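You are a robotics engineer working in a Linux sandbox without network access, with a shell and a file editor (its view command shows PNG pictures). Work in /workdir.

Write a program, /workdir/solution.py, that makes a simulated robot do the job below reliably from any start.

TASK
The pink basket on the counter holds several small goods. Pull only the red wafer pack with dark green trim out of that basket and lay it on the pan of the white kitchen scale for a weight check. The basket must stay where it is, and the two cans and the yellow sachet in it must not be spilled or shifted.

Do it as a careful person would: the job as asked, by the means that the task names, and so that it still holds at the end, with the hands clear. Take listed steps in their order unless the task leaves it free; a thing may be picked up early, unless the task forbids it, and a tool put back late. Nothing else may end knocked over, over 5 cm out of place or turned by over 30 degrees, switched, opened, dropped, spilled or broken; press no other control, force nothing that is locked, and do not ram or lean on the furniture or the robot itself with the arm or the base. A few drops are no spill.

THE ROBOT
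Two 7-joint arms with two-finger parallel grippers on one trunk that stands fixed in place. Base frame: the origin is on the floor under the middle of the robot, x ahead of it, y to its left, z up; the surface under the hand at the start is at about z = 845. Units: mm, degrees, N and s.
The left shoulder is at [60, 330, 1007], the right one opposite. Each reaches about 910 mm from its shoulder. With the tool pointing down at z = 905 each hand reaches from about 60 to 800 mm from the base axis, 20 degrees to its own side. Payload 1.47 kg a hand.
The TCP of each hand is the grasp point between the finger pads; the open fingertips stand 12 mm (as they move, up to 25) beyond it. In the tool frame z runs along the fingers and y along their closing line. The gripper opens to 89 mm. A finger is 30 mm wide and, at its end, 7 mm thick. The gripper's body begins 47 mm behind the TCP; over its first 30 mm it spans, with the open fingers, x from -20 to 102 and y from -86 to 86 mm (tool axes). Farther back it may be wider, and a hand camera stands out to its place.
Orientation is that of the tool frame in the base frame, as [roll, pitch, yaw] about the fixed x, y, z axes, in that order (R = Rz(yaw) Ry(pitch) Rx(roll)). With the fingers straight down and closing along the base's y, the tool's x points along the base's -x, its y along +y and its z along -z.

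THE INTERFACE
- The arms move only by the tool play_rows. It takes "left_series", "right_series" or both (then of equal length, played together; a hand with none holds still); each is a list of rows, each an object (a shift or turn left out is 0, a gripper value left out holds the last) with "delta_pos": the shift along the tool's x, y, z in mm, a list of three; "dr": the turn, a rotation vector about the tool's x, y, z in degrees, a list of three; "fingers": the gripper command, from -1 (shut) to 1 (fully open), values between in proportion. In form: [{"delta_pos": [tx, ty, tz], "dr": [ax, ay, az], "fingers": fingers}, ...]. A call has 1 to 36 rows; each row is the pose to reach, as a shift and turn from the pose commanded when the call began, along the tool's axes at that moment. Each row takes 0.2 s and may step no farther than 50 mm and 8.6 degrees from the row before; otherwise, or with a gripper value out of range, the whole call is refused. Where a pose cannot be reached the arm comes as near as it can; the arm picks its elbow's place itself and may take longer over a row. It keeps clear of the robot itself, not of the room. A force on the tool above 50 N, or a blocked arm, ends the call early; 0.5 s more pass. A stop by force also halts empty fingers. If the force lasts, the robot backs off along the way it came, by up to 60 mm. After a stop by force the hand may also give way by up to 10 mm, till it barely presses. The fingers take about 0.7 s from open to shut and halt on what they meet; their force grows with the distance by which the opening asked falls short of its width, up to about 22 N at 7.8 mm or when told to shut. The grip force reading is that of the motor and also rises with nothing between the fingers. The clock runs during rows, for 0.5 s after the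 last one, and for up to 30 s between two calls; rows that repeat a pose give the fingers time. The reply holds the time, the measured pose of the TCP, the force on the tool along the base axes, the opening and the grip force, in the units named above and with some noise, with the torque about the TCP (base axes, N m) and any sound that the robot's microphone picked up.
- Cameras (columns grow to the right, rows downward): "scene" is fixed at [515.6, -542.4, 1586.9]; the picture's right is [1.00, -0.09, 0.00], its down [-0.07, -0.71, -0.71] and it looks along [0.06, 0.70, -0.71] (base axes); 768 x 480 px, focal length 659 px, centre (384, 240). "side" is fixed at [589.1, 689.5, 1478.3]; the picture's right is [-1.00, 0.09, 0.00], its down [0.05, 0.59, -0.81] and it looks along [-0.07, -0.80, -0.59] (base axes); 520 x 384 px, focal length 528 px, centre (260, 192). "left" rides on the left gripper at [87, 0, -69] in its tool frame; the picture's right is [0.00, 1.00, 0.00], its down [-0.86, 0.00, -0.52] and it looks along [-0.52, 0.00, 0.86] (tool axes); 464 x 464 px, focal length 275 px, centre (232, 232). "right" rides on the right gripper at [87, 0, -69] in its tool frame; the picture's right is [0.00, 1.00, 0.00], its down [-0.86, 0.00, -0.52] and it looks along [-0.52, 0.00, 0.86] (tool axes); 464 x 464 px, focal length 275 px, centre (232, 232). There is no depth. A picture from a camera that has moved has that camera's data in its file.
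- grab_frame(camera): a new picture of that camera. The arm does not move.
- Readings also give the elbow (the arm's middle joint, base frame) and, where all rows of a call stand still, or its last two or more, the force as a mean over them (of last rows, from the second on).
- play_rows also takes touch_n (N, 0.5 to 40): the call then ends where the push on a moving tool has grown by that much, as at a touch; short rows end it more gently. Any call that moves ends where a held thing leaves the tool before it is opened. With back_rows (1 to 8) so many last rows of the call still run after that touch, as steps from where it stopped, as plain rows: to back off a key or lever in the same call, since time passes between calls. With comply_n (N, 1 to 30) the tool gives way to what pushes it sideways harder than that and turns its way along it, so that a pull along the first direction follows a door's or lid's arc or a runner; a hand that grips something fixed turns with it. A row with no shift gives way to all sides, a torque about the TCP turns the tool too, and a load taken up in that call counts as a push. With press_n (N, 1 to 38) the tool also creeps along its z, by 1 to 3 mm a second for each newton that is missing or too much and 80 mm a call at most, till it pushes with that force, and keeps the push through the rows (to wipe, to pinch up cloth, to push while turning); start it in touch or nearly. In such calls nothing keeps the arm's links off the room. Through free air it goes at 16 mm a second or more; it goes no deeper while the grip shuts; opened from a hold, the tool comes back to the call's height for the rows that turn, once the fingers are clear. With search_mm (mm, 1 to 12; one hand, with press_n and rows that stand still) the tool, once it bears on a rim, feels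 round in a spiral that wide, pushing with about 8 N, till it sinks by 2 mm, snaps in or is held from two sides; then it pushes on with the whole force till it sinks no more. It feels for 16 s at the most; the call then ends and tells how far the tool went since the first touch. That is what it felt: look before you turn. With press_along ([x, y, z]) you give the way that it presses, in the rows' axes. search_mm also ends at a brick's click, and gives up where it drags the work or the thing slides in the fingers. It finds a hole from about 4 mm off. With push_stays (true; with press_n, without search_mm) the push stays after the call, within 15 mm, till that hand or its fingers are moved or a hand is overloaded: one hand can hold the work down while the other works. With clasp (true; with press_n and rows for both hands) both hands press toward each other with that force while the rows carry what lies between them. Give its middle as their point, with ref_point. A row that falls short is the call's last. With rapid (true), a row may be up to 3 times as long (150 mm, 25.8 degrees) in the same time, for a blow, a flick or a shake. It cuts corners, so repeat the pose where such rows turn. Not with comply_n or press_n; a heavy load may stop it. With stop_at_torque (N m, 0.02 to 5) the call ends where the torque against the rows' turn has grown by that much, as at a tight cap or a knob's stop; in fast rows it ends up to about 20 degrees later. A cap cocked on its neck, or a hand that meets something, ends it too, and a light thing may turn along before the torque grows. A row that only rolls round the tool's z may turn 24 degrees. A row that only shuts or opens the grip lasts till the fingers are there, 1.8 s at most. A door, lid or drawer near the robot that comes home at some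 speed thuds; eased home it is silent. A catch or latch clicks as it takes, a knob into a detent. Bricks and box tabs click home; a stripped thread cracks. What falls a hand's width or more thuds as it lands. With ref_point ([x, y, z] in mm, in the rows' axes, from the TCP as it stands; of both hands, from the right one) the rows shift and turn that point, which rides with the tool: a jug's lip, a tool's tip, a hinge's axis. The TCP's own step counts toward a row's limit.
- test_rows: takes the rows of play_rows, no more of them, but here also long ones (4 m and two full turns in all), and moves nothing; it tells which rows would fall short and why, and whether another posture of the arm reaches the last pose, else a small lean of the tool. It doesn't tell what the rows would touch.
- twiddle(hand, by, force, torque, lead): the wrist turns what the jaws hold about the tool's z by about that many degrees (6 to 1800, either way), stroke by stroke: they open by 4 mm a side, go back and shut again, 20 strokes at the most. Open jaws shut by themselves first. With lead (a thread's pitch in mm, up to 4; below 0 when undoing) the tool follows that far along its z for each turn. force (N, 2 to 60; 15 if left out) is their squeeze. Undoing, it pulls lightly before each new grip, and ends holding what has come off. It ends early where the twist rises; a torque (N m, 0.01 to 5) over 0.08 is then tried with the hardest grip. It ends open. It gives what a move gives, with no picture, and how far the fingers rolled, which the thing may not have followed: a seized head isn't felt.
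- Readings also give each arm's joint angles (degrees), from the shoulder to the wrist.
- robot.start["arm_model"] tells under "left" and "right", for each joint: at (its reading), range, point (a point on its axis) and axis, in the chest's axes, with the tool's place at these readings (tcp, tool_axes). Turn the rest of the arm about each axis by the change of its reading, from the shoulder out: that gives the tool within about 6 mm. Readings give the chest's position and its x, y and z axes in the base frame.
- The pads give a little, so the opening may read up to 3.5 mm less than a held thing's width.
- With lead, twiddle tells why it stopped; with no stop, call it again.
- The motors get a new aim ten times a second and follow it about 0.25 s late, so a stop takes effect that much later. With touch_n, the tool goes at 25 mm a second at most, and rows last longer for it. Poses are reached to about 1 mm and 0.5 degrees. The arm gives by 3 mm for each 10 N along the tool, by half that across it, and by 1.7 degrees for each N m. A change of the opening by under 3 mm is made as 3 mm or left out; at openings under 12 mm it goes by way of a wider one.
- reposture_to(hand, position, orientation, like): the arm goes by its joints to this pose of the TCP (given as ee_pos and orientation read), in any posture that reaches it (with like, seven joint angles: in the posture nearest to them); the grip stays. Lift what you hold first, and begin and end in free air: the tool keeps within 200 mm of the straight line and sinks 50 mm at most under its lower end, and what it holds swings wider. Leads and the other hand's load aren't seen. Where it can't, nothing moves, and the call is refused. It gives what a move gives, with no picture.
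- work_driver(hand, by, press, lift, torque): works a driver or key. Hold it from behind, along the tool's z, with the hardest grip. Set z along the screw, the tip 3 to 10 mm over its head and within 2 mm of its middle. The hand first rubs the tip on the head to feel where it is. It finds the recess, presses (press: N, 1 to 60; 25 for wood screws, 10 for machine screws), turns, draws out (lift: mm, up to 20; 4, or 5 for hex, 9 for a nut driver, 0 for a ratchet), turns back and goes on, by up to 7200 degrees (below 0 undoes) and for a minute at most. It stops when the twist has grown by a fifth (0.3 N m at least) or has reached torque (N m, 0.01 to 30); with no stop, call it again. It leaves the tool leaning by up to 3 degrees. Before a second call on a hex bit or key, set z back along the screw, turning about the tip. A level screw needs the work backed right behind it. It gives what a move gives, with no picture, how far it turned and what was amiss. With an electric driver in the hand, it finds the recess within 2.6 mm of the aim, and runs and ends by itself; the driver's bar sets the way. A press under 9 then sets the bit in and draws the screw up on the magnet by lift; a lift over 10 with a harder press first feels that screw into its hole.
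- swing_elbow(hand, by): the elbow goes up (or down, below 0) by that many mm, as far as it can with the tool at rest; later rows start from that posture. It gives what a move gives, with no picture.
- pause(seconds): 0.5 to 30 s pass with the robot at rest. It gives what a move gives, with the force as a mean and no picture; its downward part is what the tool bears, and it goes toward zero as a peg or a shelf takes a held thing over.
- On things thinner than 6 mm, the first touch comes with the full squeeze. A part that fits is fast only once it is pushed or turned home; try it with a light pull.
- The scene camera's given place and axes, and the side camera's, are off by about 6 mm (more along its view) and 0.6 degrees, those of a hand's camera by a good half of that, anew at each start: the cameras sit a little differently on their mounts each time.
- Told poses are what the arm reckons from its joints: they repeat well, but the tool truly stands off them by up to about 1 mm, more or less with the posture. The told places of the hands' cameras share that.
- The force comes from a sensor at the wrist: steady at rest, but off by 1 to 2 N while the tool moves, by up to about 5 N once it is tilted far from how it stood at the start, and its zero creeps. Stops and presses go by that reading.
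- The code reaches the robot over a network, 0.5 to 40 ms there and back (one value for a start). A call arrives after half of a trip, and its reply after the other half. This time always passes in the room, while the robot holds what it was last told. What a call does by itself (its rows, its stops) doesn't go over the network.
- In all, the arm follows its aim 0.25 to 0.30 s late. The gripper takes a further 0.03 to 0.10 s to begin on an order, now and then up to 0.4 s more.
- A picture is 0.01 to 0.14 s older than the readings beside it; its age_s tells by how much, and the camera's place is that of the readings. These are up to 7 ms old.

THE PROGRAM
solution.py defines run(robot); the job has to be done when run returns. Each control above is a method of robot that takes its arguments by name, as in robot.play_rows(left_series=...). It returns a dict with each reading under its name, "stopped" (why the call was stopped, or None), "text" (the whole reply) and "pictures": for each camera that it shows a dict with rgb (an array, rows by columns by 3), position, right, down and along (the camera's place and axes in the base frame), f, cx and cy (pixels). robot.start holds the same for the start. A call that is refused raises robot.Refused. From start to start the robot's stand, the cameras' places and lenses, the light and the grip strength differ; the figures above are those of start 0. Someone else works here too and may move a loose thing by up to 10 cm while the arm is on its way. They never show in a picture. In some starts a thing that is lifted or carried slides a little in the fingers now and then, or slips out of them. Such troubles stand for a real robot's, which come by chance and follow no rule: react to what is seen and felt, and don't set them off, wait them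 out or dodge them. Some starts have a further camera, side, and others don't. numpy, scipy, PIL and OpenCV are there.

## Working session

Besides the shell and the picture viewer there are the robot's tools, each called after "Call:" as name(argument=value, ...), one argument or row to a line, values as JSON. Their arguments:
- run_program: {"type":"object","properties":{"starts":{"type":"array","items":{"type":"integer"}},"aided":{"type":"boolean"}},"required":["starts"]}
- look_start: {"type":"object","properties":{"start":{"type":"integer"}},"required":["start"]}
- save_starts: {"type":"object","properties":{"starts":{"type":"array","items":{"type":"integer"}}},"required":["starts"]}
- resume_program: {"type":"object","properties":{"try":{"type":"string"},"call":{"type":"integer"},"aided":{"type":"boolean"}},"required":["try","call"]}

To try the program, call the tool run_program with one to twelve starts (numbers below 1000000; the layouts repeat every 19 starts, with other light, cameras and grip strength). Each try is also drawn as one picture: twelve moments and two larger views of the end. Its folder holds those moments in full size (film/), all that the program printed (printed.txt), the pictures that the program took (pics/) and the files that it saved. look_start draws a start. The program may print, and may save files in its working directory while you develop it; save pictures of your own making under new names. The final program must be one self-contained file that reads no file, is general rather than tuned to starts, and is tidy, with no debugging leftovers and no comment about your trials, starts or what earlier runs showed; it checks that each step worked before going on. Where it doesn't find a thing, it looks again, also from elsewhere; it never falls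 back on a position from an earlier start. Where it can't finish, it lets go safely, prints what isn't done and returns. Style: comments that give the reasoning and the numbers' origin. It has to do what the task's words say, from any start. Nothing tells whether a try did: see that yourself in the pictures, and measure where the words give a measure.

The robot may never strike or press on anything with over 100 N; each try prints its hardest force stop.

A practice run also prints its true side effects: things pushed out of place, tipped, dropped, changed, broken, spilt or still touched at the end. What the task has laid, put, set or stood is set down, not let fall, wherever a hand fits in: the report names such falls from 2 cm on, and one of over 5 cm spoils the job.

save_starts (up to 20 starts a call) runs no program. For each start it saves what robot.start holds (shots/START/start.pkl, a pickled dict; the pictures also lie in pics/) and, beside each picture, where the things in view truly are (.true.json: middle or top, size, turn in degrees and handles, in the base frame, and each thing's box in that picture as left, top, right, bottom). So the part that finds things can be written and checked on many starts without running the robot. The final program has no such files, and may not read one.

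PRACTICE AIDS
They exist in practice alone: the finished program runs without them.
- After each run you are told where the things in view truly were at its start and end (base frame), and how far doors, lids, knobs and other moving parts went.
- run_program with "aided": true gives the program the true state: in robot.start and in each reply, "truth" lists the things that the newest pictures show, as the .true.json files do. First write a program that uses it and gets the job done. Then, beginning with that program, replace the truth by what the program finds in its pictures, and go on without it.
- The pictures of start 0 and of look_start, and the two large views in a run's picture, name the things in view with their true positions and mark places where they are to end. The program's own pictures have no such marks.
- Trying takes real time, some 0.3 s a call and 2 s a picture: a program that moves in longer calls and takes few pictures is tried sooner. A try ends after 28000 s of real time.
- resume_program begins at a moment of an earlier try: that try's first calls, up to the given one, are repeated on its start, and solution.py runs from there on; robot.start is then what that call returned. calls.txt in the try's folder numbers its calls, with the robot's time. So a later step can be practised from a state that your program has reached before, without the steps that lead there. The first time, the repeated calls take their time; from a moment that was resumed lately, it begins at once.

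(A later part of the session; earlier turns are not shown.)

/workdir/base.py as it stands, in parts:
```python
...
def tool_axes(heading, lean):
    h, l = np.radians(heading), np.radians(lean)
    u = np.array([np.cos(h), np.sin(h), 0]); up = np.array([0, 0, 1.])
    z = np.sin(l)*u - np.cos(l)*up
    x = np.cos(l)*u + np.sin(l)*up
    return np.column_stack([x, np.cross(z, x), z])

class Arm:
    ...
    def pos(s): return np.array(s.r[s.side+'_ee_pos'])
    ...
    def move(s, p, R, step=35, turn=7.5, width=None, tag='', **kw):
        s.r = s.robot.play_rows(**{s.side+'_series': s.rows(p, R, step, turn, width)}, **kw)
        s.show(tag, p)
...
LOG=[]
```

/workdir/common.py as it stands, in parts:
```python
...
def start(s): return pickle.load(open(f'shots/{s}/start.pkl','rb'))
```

View /tmp/a.png

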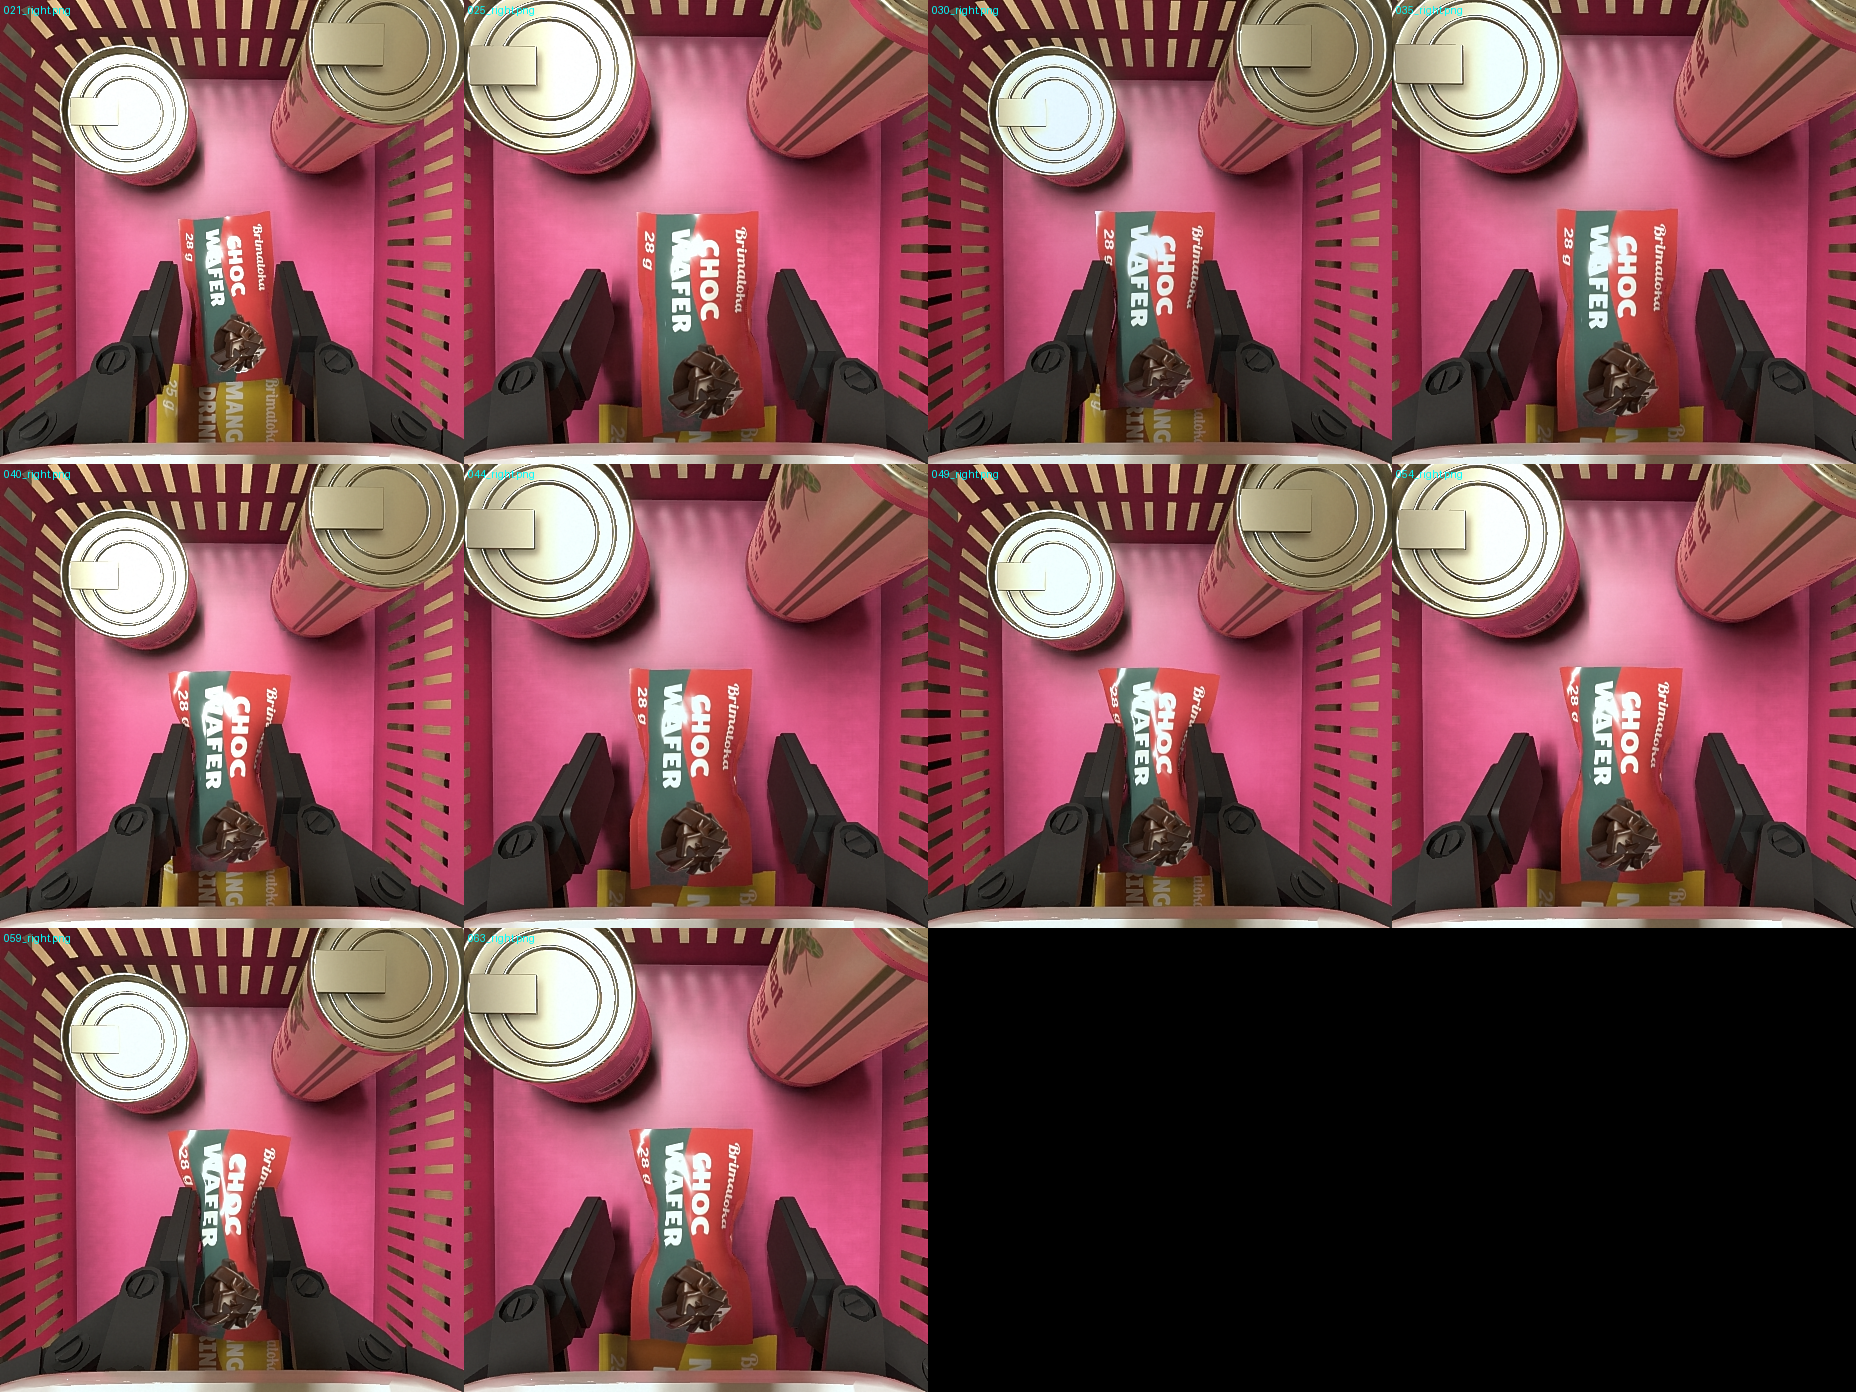

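```bash
cd /workdir; cat base.py > solution.py; cat >> solution.py <<'E'
def run(robot):
    T = {}
    def upd(r, tag=''):
        tr = r.get('truth')
        if isinstance(tr, dict): tr = tr['things']
        for t in tr or []:
            k = t['name']
            if k.startswith('soy') or 'can' in k and k not in ('liver spread can','meat loaf can'): continue
            if k in T and np.linalg.norm(np.subtract(T[k].get('centre', T[k].get('top')), t.get('centre', t.get('top'))))>2:
                print('   CHANGED', r['t'], tag, t)
            T[k] = t
    def look(cam, tag):
        r = robot.grab_frame(camera=cam); upd(r, tag)
        LOG.append((tag, cam, r['pictures'][cam], dict(T), {k:v for k,v in r.items() if k not in('pictures','truth')}))
        pickle.dump(LOG, open('log.pkl','wb'))
    def pack():
        t = T['wafer pack']; c = np.array(t['centre'])
        if 'yaw' in t: return c, t['yaw'] % 180
        q = np.array(t['corners']); d = q[1]-q[0]+q[2]-q[3]
        return c, np.degrees(np.arctan2(d[1], d[0])) % 180
    upd(robot.start)
    print(list(robot.start['pictures']))
    a = Arm(robot, 'right')
    L = 27
    c, h = pack()
    R = tool_axes(90, L)
    a.move([c[0]+90, c[1]-90, 1130], R, tag='look'); upd(a.r)
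    look('right', 'high')
    for attempt in range(3):
        for z in (1030, 940):
            c, h = pack()
            if h>150: h-=180
            R = tool_axes(h, L); u = np.array([np.cos(np.radians(h)), np.sin(np.radians(h)), 0])
            p = c - 2*u
            a.move([p[0], p[1], z], R, tag='hover', width=76); upd(a.r)
            look('right', 'hover%d' % z)
        f = c[2]-10
        a.move([p[0], p[1], f+35], R, tag='down', step=15); upd(a.r)
        a.move([p[0], p[1], f+10], R, tag='touch', step=2, touch_n=2.5); upd(a.r)
        p[2] = a.pos[2]+8.5
        a.move(p, R, tag='up'); upd(a.r)
        for w in (52, 27):
            a.move(p, R, width=w, tag='close%d' % w); upd(a.r)
        a.move([p[0], p[1], 975], R, tag='lift', step=15); upd(a.r)
        look('right', 'lifted')
        if pack()[0][2] < 930: print('LOST at lift'); continue
        g = np.array(T['kitchen scale pan']['top'])
        h = np.degrees(np.arctan2(g[1]+330, g[0]-60))
        R = tool_axes(h, L); u = np.array([np.cos(np.radians(h)), np.sin(np.radians(h)), 0])
        p = g - 2*u
        a.move([p[0], p[1], 975], R, tag='carry', step=25); upd(a.r)
        look('right', 'carried')
        if pack()[0][2] < 930: print('LOST at carry'); continue
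        g = np.array(T['kitchen scale pan']['top']); p = g - 2*u
        a.move([p[0], p[1], 905], R, tag='lower', step=20); upd(a.r)
        a.move([p[0], p[1], 880], R, tag='touch', step=2, touch_n=2); upd(a.r)
        a.move(a.pos, a.R, width=76, tag='open'); upd(a.r)
        a.move([p[0]-30*u[0], p[1]-30*u[1], 1020], R, tag='away', step=20); upd(a.r)
        look('right', 'away')
        break
E
```

```text
(no output)
```

Call:
run_program(
  starts=[1,2,3,4,5,6,7,8,9,10,11,12],
  aided=true,
)

```text
start 1: the program ran to its end; ended at 49 s after 39 calls; force stops 0; side effects: new wafer pack was dropped, not set down; wafer pack was let fall 6 cm into its place; picture: runs/005_start1/film.png
truly, at the start (base frame, mm): wafer pack middle [455.0, 18.0, 859.0], turned -90.0 degrees; kitchen scale pan top [723.0, -50.0, 863.0], turned -90.0 degrees; liver spread can middle [405.0, 110.0, 867.0], turned -90.0 degrees; mango drink sachet middle [455.0, -88.0, 853.0], turned -90.0 degrees; meat loaf can middle [510.0, 113.0, 891.0], turned -90.0 degrees; pink basket middle [455.0, 0.0, 879.0], turned -90.0 degrees; fish sauce cap middle [640.0, -230.0, 1011.0], turned -50.0 degrees; refill bottle cap middle [650.0, 225.0, 1033.0], turned -90.0 degrees; soy sauce cap middle [630.0, -315.0, 1033.0], turned -160.0 degrees; fish sauce bottle middle [640.0, -230.0, 930.0], turned -50.0 degrees; kitchen scale tare button middle [619.0, -105.0, 864.0], slid to -0.0 (shut 0.0, open 2.0); empty refill bottle middle [650.0, 225.0, 942.0], turned -90.0 degrees; soy sauce bottle middle [630.0, -315.0, 942.0], turned -160.0 degrees; soy sauce cap middle [645.0, -400.0, 1033.0], turned 70.0 degrees; soy sauce bottle middle [645.0, -400.0, 942.0], turned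 70.0 degrees
truly, at the end (base frame, mm): wafer pack middle [673.0, -89.0, 872.0]; kitchen scale pan top [723.0, -50.0, 863.0], turned -90.0 degrees; liver spread can middle [405.0, 110.0, 867.0], turned -90.0 degrees; mango drink sachet middle [455.0, -88.0, 853.0], turned -90.0 degrees; meat loaf can middle [510.0, 113.0, 891.0], turned -90.0 degrees; pink basket middle [455.0, 0.0, 879.0], turned -90.0 degrees; kitchen scale tare button middle [619.0, -105.0, 864.0], slid to -0.0 (shut 0.0, open 2.0); kitchen scale middle [705.0, -50.0, 854.0], turned -90.0 degrees; fish sauce cap middle [640.0, -230.0, 1011.0], turned -50.0 degrees; fish sauce bottle middle [640.0, -230.0, 930.0], turned -50.0 degrees; sponge middle [810.0, -185.0, 861.0], turned 0.0 degrees; soy sauce bottle middle [630.0, -315.0, 942.0], turned -160.0 degrees; tuna can middle [760.0, -295.0, 893.0], turned -165.0 degrees; soy sauce cap middle [630.0, -315.0, 1033.0], turned -160.0 degrees; rice scoop middle [720.0, 110.0, 866.0], turned 2.0 degrees; sardine can middle [847.0, -292.0, 892.0], turned 90.0 degrees
truly, parts that move: kitchen scale tare button slides from 0 (shut) to 2 (open) mm: -0 at the start, -0 to -0 on the way, -0 at the end; left counter cupboard door turns from 0 (shut) to 108 (open) degrees: 0 at the start, 0 to 0 on the way, 0 at the end
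0, -18.0, 949.0], [620.0, -65.0, 946.0], [661.0, -88.0, 946.0]], 'top_z': 969.0}
carry t 37.6 want [721.2 -50.8 975. ] pos [721.4 -50.8 975.8] [180.0, -27.2, 22.8] F [0.2, 0.2, 0.1] w 27.6 0.0 j [45.4, 34.0, -29.8, 83.2, 24.3, 40.8, -13.8] elbow [220.0, -205.1, 1225.1] stop None []
   CHANGED 37.6  {'name': 'wafer pack', 'centre': [677.0, -92.0, 872.0], 'corners': [[729.0, -83.0, 873.0], [633.0, -61.0, 870.0], [632.0, -113.0, 869.0], [709.0, -129.0, 869.0]], 'top_z': 887.0}
LOST at carry
hover t 39.4 want [ 675.   -91.6 1030. ] pos [ 675.2  -92.8 1029.6] [-179.9, -27.2, -12.4] F [-0.3, 0.1, 0.5] w 76.0 0.0 j [67.2, 28.7, -52.7, 89.7, 9.6, 49.0, 30.3] elbow [164.0, -190.8, 1249.1] stop None []
hover t 40.8 want [675.  -91.6 940. ] pos [674.7 -91.5 939.4] [-180.0, -26.8, -12.3] F [-0.3, 0.1, 0.2] w 76.0 0.0 j [65.1, 33.1, -48.2, 98.0, 12.6, 37.2, 30.4] elbow [175.0, -175.2, 1232.9] stop None []
down t 42.2 want [675.  -91.6 897. ] pos [675.2 -90.8 897.5] [-180.0, -26.8, -12.4] F [0.0, 0.4, -0.1] w 76.0 0.0 j [64.2, 36.9, -46.6, 100.1, 16.3, 32.1, 29.0] elbow [183.1, -162.1, 1219.9] stop None []
touch t 44.6 want [675.  -91.6 872. ] pos [675.4 -91.1 884.8] [-180.0, -26.7, -12.3] F [0.2, 0.4, 0.5] w 76.0 0.5 j [63.5, 37.9, -45.5, 100.6, 16.9, 30.6, 28.9] elbow [186.9, -160.0, 1216.0] stop stopped in row 9 (right hand): the force on the tool changed by as much as was asked; the commanded pose now lies on the row's line, as far along as the tool got []
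up t 45.4 want [675.  -91.6 893.3] pos [674.9 -91.6 893. ] [180.0, -27.2, -12.3] F [-0.7, -0.2, 0.1] w 76.0 0.2 j [64.4, 37.0, -46.4, 101.0, 16.1, 30.8, 29.3] elbow [183.2, -161.0, 1219.2] stop None []
close52 t 46.8 want [675.  -91.6 893.3] pos [675.  -91.6 893.1] [-179.9, -27.2, -12.4] F [-0.7, -0.1, 0.1] w 52.0 0.1 j [64.3, 37.0, -46.4, 101.0, 16.2, 30.8, 29.2] elbow [183.2, -161.0, 1219.2] stop None []
close27 t 47.5 want [675.  -91.6 893.3] pos [675.  -91.5 893.4] [-179.9, -27.3, -12.8] F [-0.5, 0.1, 0.6] w 27.6 1.4 j [64.6, 37.2, -46.7, 100.8, 16.1, 31.0, 29.8] elbow [183.2, -161.0, 1219.2] stop None []
lift t 49.3 want [675.  -91.6 975. ] pos [675.  -91.9 975.4] [180.0, -26.8, -12.4] F [-0.3, -0.5, 0.5] w 27.2 0.1 j [66.3, 31.1, -50.3, 95.1, 11.3, 41.9, 30.4] elbow [169.0, -182.1, 1241.0] stop None []
   CHANGED 49.3  {'name': 'wafer pack', 'centre': [673.0, -89.0, 872.0], 'corners': [[725.0, -72.0, 872.0], [629.0, -56.0, 872.0], [626.0, -111.0, 871.0], [711.0, -124.0, 871.0]], 'top_z': 887.0}
LOST at lift

start 2: the program ran to its end; ended at 25 s after 20 calls; force stops 0; side effects: none; picture: runs/005_start2/film.png
truly, at the start (base frame, mm): wafer pack middle [505.0, 18.0, 859.0], turned -90.0 degrees; kitchen scale pan top [773.0, -50.0, 863.0], turned -90.0 degrees; liver spread can middle [455.0, 110.0, 867.0], turned -90.0 degrees; mango drink sachet middle [505.0, -88.0, 853.0], turned -90.0 degrees; meat loaf can middle [560.0, 113.0, 891.0], turned -90.0 degrees; pink basket middle [505.0, 0.0, 879.0], turned -90.0 degrees; fish sauce cap middle [690.0, -230.0, 1011.0], turned -50.0 degrees; refill bottle cap middle [700.0, 225.0, 1033.0], turned -90.0 degrees; soy sauce cap middle [680.0, -315.0, 1033.0], turned -160.0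 degrees; fish sauce bottle middle [690.0, -230.0, 930.0], turned -50.0 degrees; soy sauce bottle middle [680.0, -315.0, 942.0], turned -160.0 degrees; kitchen scale tare button middle [669.0, -105.0, 864.0], slid to -0.0 (shut 0.0, open 2.0); empty refill bottle middle [700.0, 225.0, 942.0], turned -90.0 degrees; soy sauce cap middle [695.0, -400.0, 1033.0], turned 70.0 degrees
truly, at the end (base frame, mm): wafer pack middle [773.0, -50.0, 872.0]; kitchen scale pan top [773.0, -50.0, 863.0], turned -90.0 degrees; liver spread can middle [455.0, 110.0, 867.0], turned -90.0 degrees; mango drink sachet middle [505.0, -88.0, 853.0], turned -90.0 degrees; meat loaf can middle [560.0, 113.0, 891.0], turned -90.0 degrees; pink basket middle [505.0, 0.0, 879.0], turned -90.0 degrees; kitchen scale middle [755.0, -50.0, 854.0], turned -90.0 degrees; fish sauce cap middle [690.0, -230.0, 1011.0], turned -50.0 degrees; kitchen scale tare button middle [669.0, -105.0, 864.0], slid to -0.0 (shut 0.0, open 2.0); fish sauce bottle middle [690.0, -230.0, 930.0], turned -50.0 degrees; sponge middle [860.0, -185.0, 861.0], turned 0.0 degrees; rice scoop middle [770.0, 110.0, 866.0], turned 2.0 degrees; soy sauce cap middle [680.0, -315.0, 1033.0], turned -160.0 degrees; tuna can middle [810.0, -295.0, 893.0], turned -165.0 degrees; soy sauce bottle middle [680.0, -315.0, 942.0], turned -160.0 degrees; refill bottle cap middle [700.0, 225.0, 1033.0], turned -90.0 degrees
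truly, parts that move: kitchen scale tare button slides from 0 (shut) to 2 (open) mm: -0 at the start, -0 to -0 on the way, -0 at the end; left counter cupboard door turns from 0 (shut) to 108 (open) degrees: 0 at the start, 0 to 0 on the way, 0 at the end
879. ] [-179.8, -27.1, 89.9] F [-0.2, 0.3, 0.6] w 51.9 0.5 j [59.1, 18.6, -29.7, 115.6, 49.3, 44.2, -93.4] elbow [152.8, -225.9, 1269.9] stop None []
close27 t 13.4 want [505.   16.  879.6] pos [505.2  15.7 880.5] [-179.8, -27.1, 89.9] F [0.2, 0.6, 1.3] w 25.2 1.5 j [59.1, 18.5, -29.7, 115.6, 49.1, 44.3, -93.2] elbow [151.9, -227.1, 1269.9] stop None []
lift t 15.3 want [505.  16. 975.] pos [504.4  15.6 974.3] [179.7, -26.8, 90.6] F [0.0, 0.4, -0.3] w 25.2 0.4 j [60.3, 9.8, -31.6, 110.9, 36.4, 52.4, -81.3] elbow [130.0, -261.9, 1288.0] stop None []
   CHANGED 15.3  {'name': 'wafer pack', 'centre': [504.0, 19.0, 951.0], 'corners': [[533.0, -27.0, 952.0], [530.0, 66.0, 950.0], [475.0, 64.0, 947.0], [478.0, -28.0, 950.0]], 'top_z': 964.0}
carry t 18.3 want [771.1 -50.7 975. ] pos [771.1 -51.1 974.9] [-180.0, -26.8, 21.2] F [0.1, 0.2, 0.1] w 25.2 0.9 j [46.8, 50.1, -45.2, 63.3, 41.9, 53.0, -18.1] elbow [257.0, -174.1, 1165.9] stop None []
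   CHANGED 18.3  {'name': 'wafer pack', 'centre': [774.0, -50.0, 950.0], 'corners': [[827.0, -59.0, 947.0], [808.0, -8.0, 943.0], [722.0, -41.0, 954.0], [740.0, -93.0, 955.0]], 'top_z': 964.0}
lower t 19.7 want [771.1 -50.7 905. ] pos [771.1 -51.1 905. ] [-179.6, -27.3, 21.0] F [0.1, 0.4, 0.4] w 25.2 0.6 j [47.0, 52.6, -41.1, 70.1, 44.7, 43.4, -21.7] elbow [260.0, -165.9, 1154.0] stop None []
   CHANGED 19.7  {'name': 'wafer pack', 'centre': [774.0, -50.0, 881.0], 'corners': [[827.0, -59.0, 877.0], [808.0, -8.0, 874.0], [722.0, -41.0, 885.0], [741.0, -92.0, 885.0]], 'top_z': 894.0}
touch t 21.7 want [771.1 -50.7 880. ] pos [771.3 -50.4 894.7] [180.0, -26.9, 21.2] F [-0.1, 0.3, 1.1] w 25.2 1.1 j [46.8, 53.5, -40.7, 69.9, 44.6, 42.8, -21.6] elbow [261.9, -164.0, 1149.2] stop stopped in row 8 (right hand): the force on the tool changed by as much as was asked; the commanded pose now lies on the row's line, as far along as the tool got []
   CHANGED 21.7  {'name': 'wafer pack', 'centre': [774.0, -50.0, 872.0], 'corners': [[827.0, -57.0, 873.0], [807.0, -7.0, 868.0], [721.0, -42.0, 872.0], [741.0, -93.0, 873.0]], 'top_z': 884.0}
open t 22.9 want [771.3 -50.4 894.7] pos [771.2 -50.5 894.4] [179.9, -26.8, 21.8] F [0.2, 0.3, 0.4] w 75.9 0.1 j [46.6, 53.4, -40.4, 70.0, 44.6, 42.9, -22.3] elbow [263.0, -165.1, 1149.9] stop None []
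away t 24.8 want [ 743.2  -61.7 1020. ] pos [ 741.8  -61.8 1020.3] [179.9, -27.0, 21.3] F [0.7, 0.4, -0.1] w 75.9 0.1 j [50.8, 40.5, -45.5, 71.7, 36.1, 52.8, -17.5] elbow [227.2, -185.0, 1206.0] stop None []

start 3: the program ran to its end; ended at 27 s after 20 calls; force stops 0; side effects: none; picture: runs/005_start3/film.png
truly, at the start (base frame, mm): wafer pack middle [505.0, 68.0, 859.0], turned -90.0 degrees; kitchen scale pan top [773.0, 0.0, 863.0], turned -90.0 degrees; liver spread can middle [455.0, 160.0, 867.0], turned -90.0 degrees; mango drink sachet middle [505.0, -38.0, 853.0], turned -90.0 degrees; meat loaf can middle [560.0, 163.0, 891.0], turned -90.0 degrees; pink basket middle [505.0, 50.0, 879.0], turned -90.0 degrees; fish sauce cap middle [690.0, -180.0, 1011.0], turned -50.0 degrees; soy sauce cap middle [680.0, -265.0, 1033.0], turned -160.0 degrees; refill bottle cap middle [700.0, 275.0, 1033.0], turned -90.0 degrees; fish sauce bottle middle [690.0, -180.0, 930.0], turned -50.0 degrees; soy sauce bottle middle [680.0, -265.0, 942.0], turned -160.0 degrees; soy sauce cap middle [695.0, -350.0, 1033.0], turned 70.0 degrees; kitchen scale tare button middle [669.0, -55.0, 864.0], slid to -0.0 (shut 0.0, open 2.0); empty refill bottle middle [700.0, 275.0, 942.0], turned -90.0 degrees; soy sauce bottle middle [695.0, -350.0, 942.0], turned 70.0 degrees; soy sauce cap middle [685.0, -430.0, 1033.0], turned 25.0 degrees
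truly, at the end (base frame, mm): wafer pack middle [773.0, 0.0, 872.0]; kitchen scale pan top [773.0, 0.0, 863.0], turned -90.0 degrees; liver spread can middle [455.0, 160.0, 867.0], turned -90.0 degrees; mango drink sachet middle [505.0, -38.0, 853.0], turned -90.0 degrees; meat loaf can middle [560.0, 163.0, 891.0], turned -90.0 degrees; pink basket middle [505.0, 50.0, 879.0], turned -90.0 degrees; kitchen scale middle [755.0, 0.0, 854.0], turned -90.0 degrees; fish sauce cap middle [690.0, -180.0, 1011.0], turned -50.0 degrees; kitchen scale tare button middle [669.0, -55.0, 864.0], slid to -0.0 (shut 0.0, open 2.0); fish sauce bottle middle [690.0, -180.0, 930.0], turned -50.0 degrees; sponge middle [860.0, -135.0, 861.0], turned 0.0 degrees; rice scoop middle [770.0, 160.0, 866.0], turned 2.0 degrees; soy sauce cap middle [680.0, -265.0, 1033.0], turned -160.0 degrees; tuna can middle [810.0, -245.0, 893.0], turned -165.0 degrees; soy sauce bottle middle [680.0, -265.0, 942.0], turned -160.0 degrees; refill bottle cap middle [700.0, 275.0, 1033.0], turned -90.0 degrees
truly, parts that move: kitchen scale tare button slides from 0 (shut) to 2 (open) mm: -0 at the start, -0 to -0 on the way, -0 at the end; left counter cupboard door turns from 0 (shut) to 108 (open) degrees: 0 at the start, 0 to 0 on the way, 0 at the end
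8, 47.9, 42.6, -87.3] elbow [161.0, -209.0, 1258.9] stop None []
close27 t 13.7 want [505.   66.  879.5] pos [505.7  66.6 880. ] [179.9, -27.3, 89.9] F [-0.1, -0.2, 0.9] w 26.5 1.2 j [57.6, 22.5, -23.8, 109.7, 48.2, 42.6, -87.7] elbow [162.1, -209.2, 1259.0] stop None []
lift t 15.7 want [505.  66. 975.] pos [505.2  65.5 975.1] [-180.0, -26.8, 90.3] F [-0.2, 0.3, 0.2] w 26.0 0.4 j [58.5, 14.9, -26.0, 104.4, 37.0, 52.3, -76.8] elbow [143.1, -238.9, 1278.1] stop None []
   CHANGED 15.7  {'name': 'wafer pack', 'centre': [506.0, 68.0, 949.0], 'corners': [[534.0, 22.0, 955.0], [533.0, 114.0, 941.0], [479.0, 115.0, 945.0], [479.0, 21.0, 955.0]], 'top_z': 964.0}
carry t 19.5 want [ 7.712e+02 -8.000e-01  9.750e+02] pos [770.8  -1.  975.2] [-179.9, -26.7, 24.6] F [-0.4, 0.1, 0.4] w 26.0 0.2 j [43.4, 53.7, -38.7, 53.2, 37.1, 55.4, -14.1] elbow [271.9, -175.2, 1147.0] stop None []
   CHANGED 19.5  {'name': 'wafer pack', 'centre': [773.0, -1.0, 949.0], 'corners': [[825.0, -8.0, 939.0], [806.0, 43.0, 943.0], [720.0, 5.0, 957.0], [742.0, -45.0, 956.0]], 'top_z': 964.0}
lower t 21.9 want [ 7.712e+02 -8.000e-01  9.050e+02] pos [770.8  -0.  903.3] [-179.7, -27.2, 24.6] F [-0.5, -0.1, 0.5] w 26.0 0.2 j [45.8, 56.5, -38.1, 61.3, 41.7, 45.8, -18.3] elbow [268.9, -161.1, 1133.9] stop None []
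   CHANGED 21.9  {'name': 'wafer pack', 'centre': [773.0, 0.0, 878.0], 'corners': [[826.0, -7.0, 868.0], [806.0, 44.0, 872.0], [720.0, 6.0, 885.0], [742.0, -44.0, 883.0]], 'top_z': 892.0}
touch t 23.9 want [ 7.712e+02 -8.000e-01  8.800e+02] pos [ 7.721e+02 -8.000e-01  8.946e+02] [-179.8, -27.2, 24.6] F [-0.4, -0.3, 1.9] w 26.0 1.0 j [45.5, 57.1, -37.5, 61.5, 41.9, 44.9, -18.6] elbow [271.0, -161.0, 1131.1] stop stopped in row 7 (right hand): the force on the tool changed by as much as was asked; the commanded pose now lies on the row's line, as far along as the tool got []
   CHANGED 23.9  {'name': 'wafer pack', 'centre': [774.0, 0.0, 871.0], 'corners': [[828.0, -7.0, 867.0], [806.0, 44.0, 869.0], [720.0, 5.0, 873.0], [743.0, -44.0, 871.0]], 'top_z': 883.0}
open t 25.1 want [ 7.721e+02 -8.000e-01  8.946e+02] pos [ 7.719e+02 -7.000e-01  8.942e+02] [-179.8, -27.2, 24.7] F [0.2, 0.2, 0.8] w 75.9 0.1 j [45.5, 57.1, -37.5, 61.5, 41.8, 44.9, -18.6] elbow [271.0, -161.0, 1131.1] stop None []
away t 27.2 want [ 744.   -13.4 1020. ] pos [ 743.7  -13.5 1020.5] [179.8, -27.1, 24.8] F [-0.5, 0.5, 0.8] w 75.9 0.0 j [48.5, 44.5, -41.2, 62.9, 34.6, 55.4, -15.2] elbow [241.0, -178.2, 1187.9] stop None []

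start 4: the program ran to its end; ended at 25 s after 20 calls; force stops 0; side effects: none; picture: runs/005_start4/film.png
truly, at the start (base frame, mm): wafer pack middle [455.0, 18.0, 859.0], turned -90.0 degrees; kitchen scale pan top [723.0, -50.0, 863.0], turned -90.0 degrees; liver spread can middle [405.0, 110.0, 867.0], turned -90.0 degrees; mango drink sachet middle [455.0, -88.0, 853.0], turned -90.0 degrees; meat loaf can middle [510.0, 113.0, 891.0], turned -90.0 degrees; pink basket middle [455.0, 0.0, 879.0], turned -90.0 degrees; fish sauce cap middle [640.0, -230.0, 1011.0], turned -50.0 degrees; soy sauce cap middle [630.0, -315.0, 1033.0], turned -160.0 degrees; refill bottle cap middle [650.0, 225.0, 1033.0], turned -90.0 degrees; fish sauce bottle middle [640.0, -230.0, 930.0], turned -50.0 degrees; kitchen scale tare button middle [619.0, -105.0, 864.0], slid to -0.0 (shut 0.0, open 2.0); soy sauce bottle middle [630.0, -315.0, 942.0], turned -160.0 degrees; soy sauce cap middle [645.0, -400.0, 1033.0], turned 70.0 degrees; empty refill bottle middle [650.0, 225.0, 942.0], turned -90.0 degrees; soy sauce bottle middle [645.0, -400.0, 942.0], turned 70.0 degrees; kitchen scale middle [705.0, -50.0, 854.0], turned -90.0 degrees
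truly, at the end (base frame, mm): wafer pack middle [723.0, -51.0, 872.0]; kitchen scale pan top [723.0, -50.0, 863.0], turned -90.0 degrees; liver spread can middle [405.0, 110.0, 867.0], turned -90.0 degrees; mango drink sachet middle [455.0, -88.0, 853.0], turned -90.0 degrees; meat loaf can middle [510.0, 113.0, 891.0], turned -90.0 degrees; pink basket middle [455.0, 0.0, 879.0], turned -90.0 degrees; kitchen scale middle [705.0, -50.0, 854.0], turned -90.0 degrees; fish sauce cap middle [640.0, -230.0, 1011.0], turned -50.0 degrees; kitchen scale tare button middle [619.0, -105.0, 864.0], slid to -0.0 (shut 0.0, open 2.0); fish sauce bottle middle [640.0, -230.0, 930.0], turned -50.0 degrees; sponge middle [810.0, -185.0, 861.0], turned 0.0 degrees; rice scoop middle [720.0, 110.0, 866.0], turned 2.0 degrees; tuna can middle [760.0, -295.0, 893.0], turned -165.0 degrees; soy sauce bottle middle [630.0, -315.0, 942.0], turned -160.0 degrees; refill bottle cap middle [650.0, 225.0, 1033.0], turned -90.0 degrees; sardine can middle [847.0, -292.0, 892.0], turned 90.0 degrees
truly, parts that move: kitchen scale tare button slides from 0 (shut) to 2 (open) mm: -0 at the start, -0 to -0 on the way, -0 at the end; left counter cupboard door turns from 0 (shut) to 108 (open) degrees: 0 at the start, 0 to 0 on the way, 0 at the end
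 [179.8, -27.1, 90.0] F [-0.3, 0.2, -0.1] w 51.8 0.1 j [56.4, 9.7, -21.2, 126.2, 45.2, 36.5, -89.1] elbow [130.0, -259.1, 1287.1] stop None []
close27 t 13.8 want [455.   16.  879.6] pos [455.3  15.9 879.1] [-180.0, -27.0, 90.3] F [0.1, 0.0, 0.5] w 25.6 1.1 j [56.1, 10.0, -21.1, 125.9, 45.1, 37.0, -89.4] elbow [130.9, -258.1, 1287.1] stop None []
lift t 15.8 want [455.  16. 975.] pos [455.1  16.2 975.1] [-180.0, -27.0, 90.2] F [-0.4, 0.4, -0.5] w 25.6 0.5 j [55.8, 0.7, -21.9, 120.8, 31.3, 47.2, -75.6] elbow [106.0, -298.1, 1299.1] stop None []
   CHANGED 15.8  {'name': 'wafer pack', 'centre': [455.0, 19.0, 952.0], 'corners': [[482.0, -28.0, 953.0], [483.0, 65.0, 951.0], [428.0, 66.0, 949.0], [428.0, -27.0, 951.0]], 'top_z': 965.0}
carry t 18.6 want [721.2 -50.8 975. ] pos [720.2 -50.6 975.1] [179.9, -26.9, 22.7] F [0.1, 0.3, -0.6] w 25.6 0.8 j [49.8, 35.6, -36.0, 82.9, 29.1, 42.3, -16.0] elbow [215.9, -193.1, 1221.2] stop None []
   CHANGED 18.6  {'name': 'wafer pack', 'centre': [723.0, -50.0, 952.0], 'corners': [[776.0, -59.0, 947.0], [757.0, -8.0, 946.0], [670.0, -41.0, 953.0], [689.0, -93.0, 954.0]], 'top_z': 965.0}
lower t 20.1 want [721.2 -50.8 905. ] pos [721.4 -51.8 905.4] [179.9, -27.1, 22.7] F [-0.5, 0.0, -0.6] w 25.6 0.9 j [49.0, 39.9, -33.3, 87.5, 34.5, 33.8, -20.4] elbow [226.9, -181.2, 1203.1] stop None []
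   CHANGED 20.1  {'name': 'wafer pack', 'centre': [724.0, -52.0, 882.0], 'corners': [[777.0, -61.0, 878.0], [758.0, -9.0, 877.0], [671.0, -43.0, 883.0], [690.0, -94.0, 884.0]], 'top_z': 895.0}
touch t 22.2 want [721.2 -50.8 880. ] pos [721.5 -51.8 894. ] [179.9, -27.0, 23.2] F [-0.4, -0.1, 0.7] w 25.6 0.9 j [48.2, 40.7, -32.1, 87.8, 35.1, 32.6, -21.5] elbow [230.9, -181.0, 1200.1] stop stopped in row 8 (right hand): the force on the tool changed by as much as was asked; the commanded pose now lies on the row's line, as far along as the tool got []
   CHANGED 22.2  {'name': 'wafer pack', 'centre': [724.0, -51.0, 872.0], 'corners': [[777.0, -60.0, 869.0], [758.0, -9.0, 869.0], [671.0, -43.0, 870.0], [691.0, -94.0, 872.0]], 'top_z': 884.0}
open t 23.4 want [721.5 -51.8 894. ] pos [721.3 -51.9 893.6] [179.9, -27.0, 23.2] F [-0.2, 0.1, 0.0] w 75.6 0.1 j [48.2, 40.7, -32.1, 87.8, 35.1, 32.6, -21.5] elbow [230.9, -181.0, 1200.1] stop None []
away t 25.3 want [ 693.5  -62.4 1020. ] pos [ 693.2  -62.  1020.2] [179.9, -27.1, 22.7] F [-0.2, -0.4, -0.3] w 75.6 0.2 j [53.9, 27.3, -38.8, 88.0, 24.3, 44.4, -13.9] elbow [187.1, -211.1, 1248.9] stop None []

start 5: the program ran to its end; ended at 25 s after 20 calls; force stops 0; side effects: none; picture: runs/005_start5/film.png
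truly, at the start (base frame, mm): wafer pack middle [505.0, 18.0, 859.0], turned -90.0 degrees; kitchen scale pan top [773.0, -50.0, 863.0], turned -90.0 degrees; liver spread can middle [455.0, 110.0, 867.0], turned -90.0 degrees; mango drink sachet middle [505.0, -88.0, 853.0], turned -90.0 degrees; meat loaf can middle [560.0, 113.0, 891.0], turned -90.0 degrees; pink basket middle [505.0, 0.0, 879.0], turned -90.0 degrees; fish sauce cap middle [690.0, -230.0, 1011.0], turned -50.0 degrees; refill bottle cap middle [700.0, 225.0, 1033.0], turned -90.0 degrees; soy sauce cap middle [680.0, -315.0, 1033.0], turned -160.0 degrees; fish sauce bottle middle [690.0, -230.0, 930.0], turned -50.0 degrees; kitchen scale tare button middle [669.0, -105.0, 864.0], slid to -0.0 (shut 0.0, open 2.0); empty refill bottle middle [700.0, 225.0, 942.0], turned -90.0 degrees; soy sauce bottle middle [680.0, -315.0, 942.0], turned -160.0 degrees; soy sauce cap middle [695.0, -400.0, 1033.0], turned 70.0 degrees; soy sauce bottle middle [695.0, -400.0, 942.0], turned 70.0 degrees
truly, at the end (base frame, mm): wafer pack middle [770.0, -53.0, 871.0]; kitchen scale pan top [773.0, -50.0, 863.0], turned -90.0 degrees; liver spread can middle [455.0, 110.0, 867.0], turned -90.0 degrees; mango drink sachet middle [505.0, -88.0, 853.0], turned -90.0 degrees; meat loaf can middle [560.0, 113.0, 891.0], turned -90.0 degrees; pink basket middle [505.0, 0.0, 879.0], turned -90.0 degrees; kitchen scale middle [755.0, -50.0, 854.0], turned -90.0 degrees; kitchen scale tare button middle [669.0, -105.0, 864.0], slid to -0.0 (shut 0.0, open 2.0); fish sauce cap middle [690.0, -230.0, 1011.0], turned -50.0 degrees; fish sauce bottle middle [690.0, -230.0, 930.0], turned -50.0 degrees; sponge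 middle [860.0, -185.0, 861.0], turned 0.0 degrees; rice scoop middle [770.0, 110.0, 866.0], turned 2.0 degrees; soy sauce cap middle [680.0, -315.0, 1033.0], turned -160.0 degrees; tuna can middle [810.0, -295.0, 893.0], turned -165.0 degrees; soy sauce bottle middle [680.0, -315.0, 942.0], turned -160.0 degrees; refill bottle cap middle [700.0, 225.0, 1033.0], turned -90.0 degrees
truly, parts that move: kitchen scale tare button slides from 0 (shut) to 2 (open) mm: -0 at the start, -0 to -0 on the way, -0 at the end; left counter cupboard door turns from 0 (shut) to 108 (open) degrees: 0 at the start, 0 to 0 on the way, 0 at the end
8, 90.0] F [0.0, 0.5, -0.4] w 76.0 0.0 j [61.0, 18.9, -31.5, 115.4, 49.5, 44.6, -93.3] elbow [150.9, -222.9, 1270.1] stop None []
close52 t 11.5 want [505.  16. 880.] pos [504.9  15.9 879.9] [-179.9, -26.8, 90.0] F [0.3, 0.2, -0.1] w 51.9 0.0 j [60.8, 18.8, -31.5, 115.5, 49.5, 44.6, -93.4] elbow [151.0, -224.0, 1269.9] stop None []
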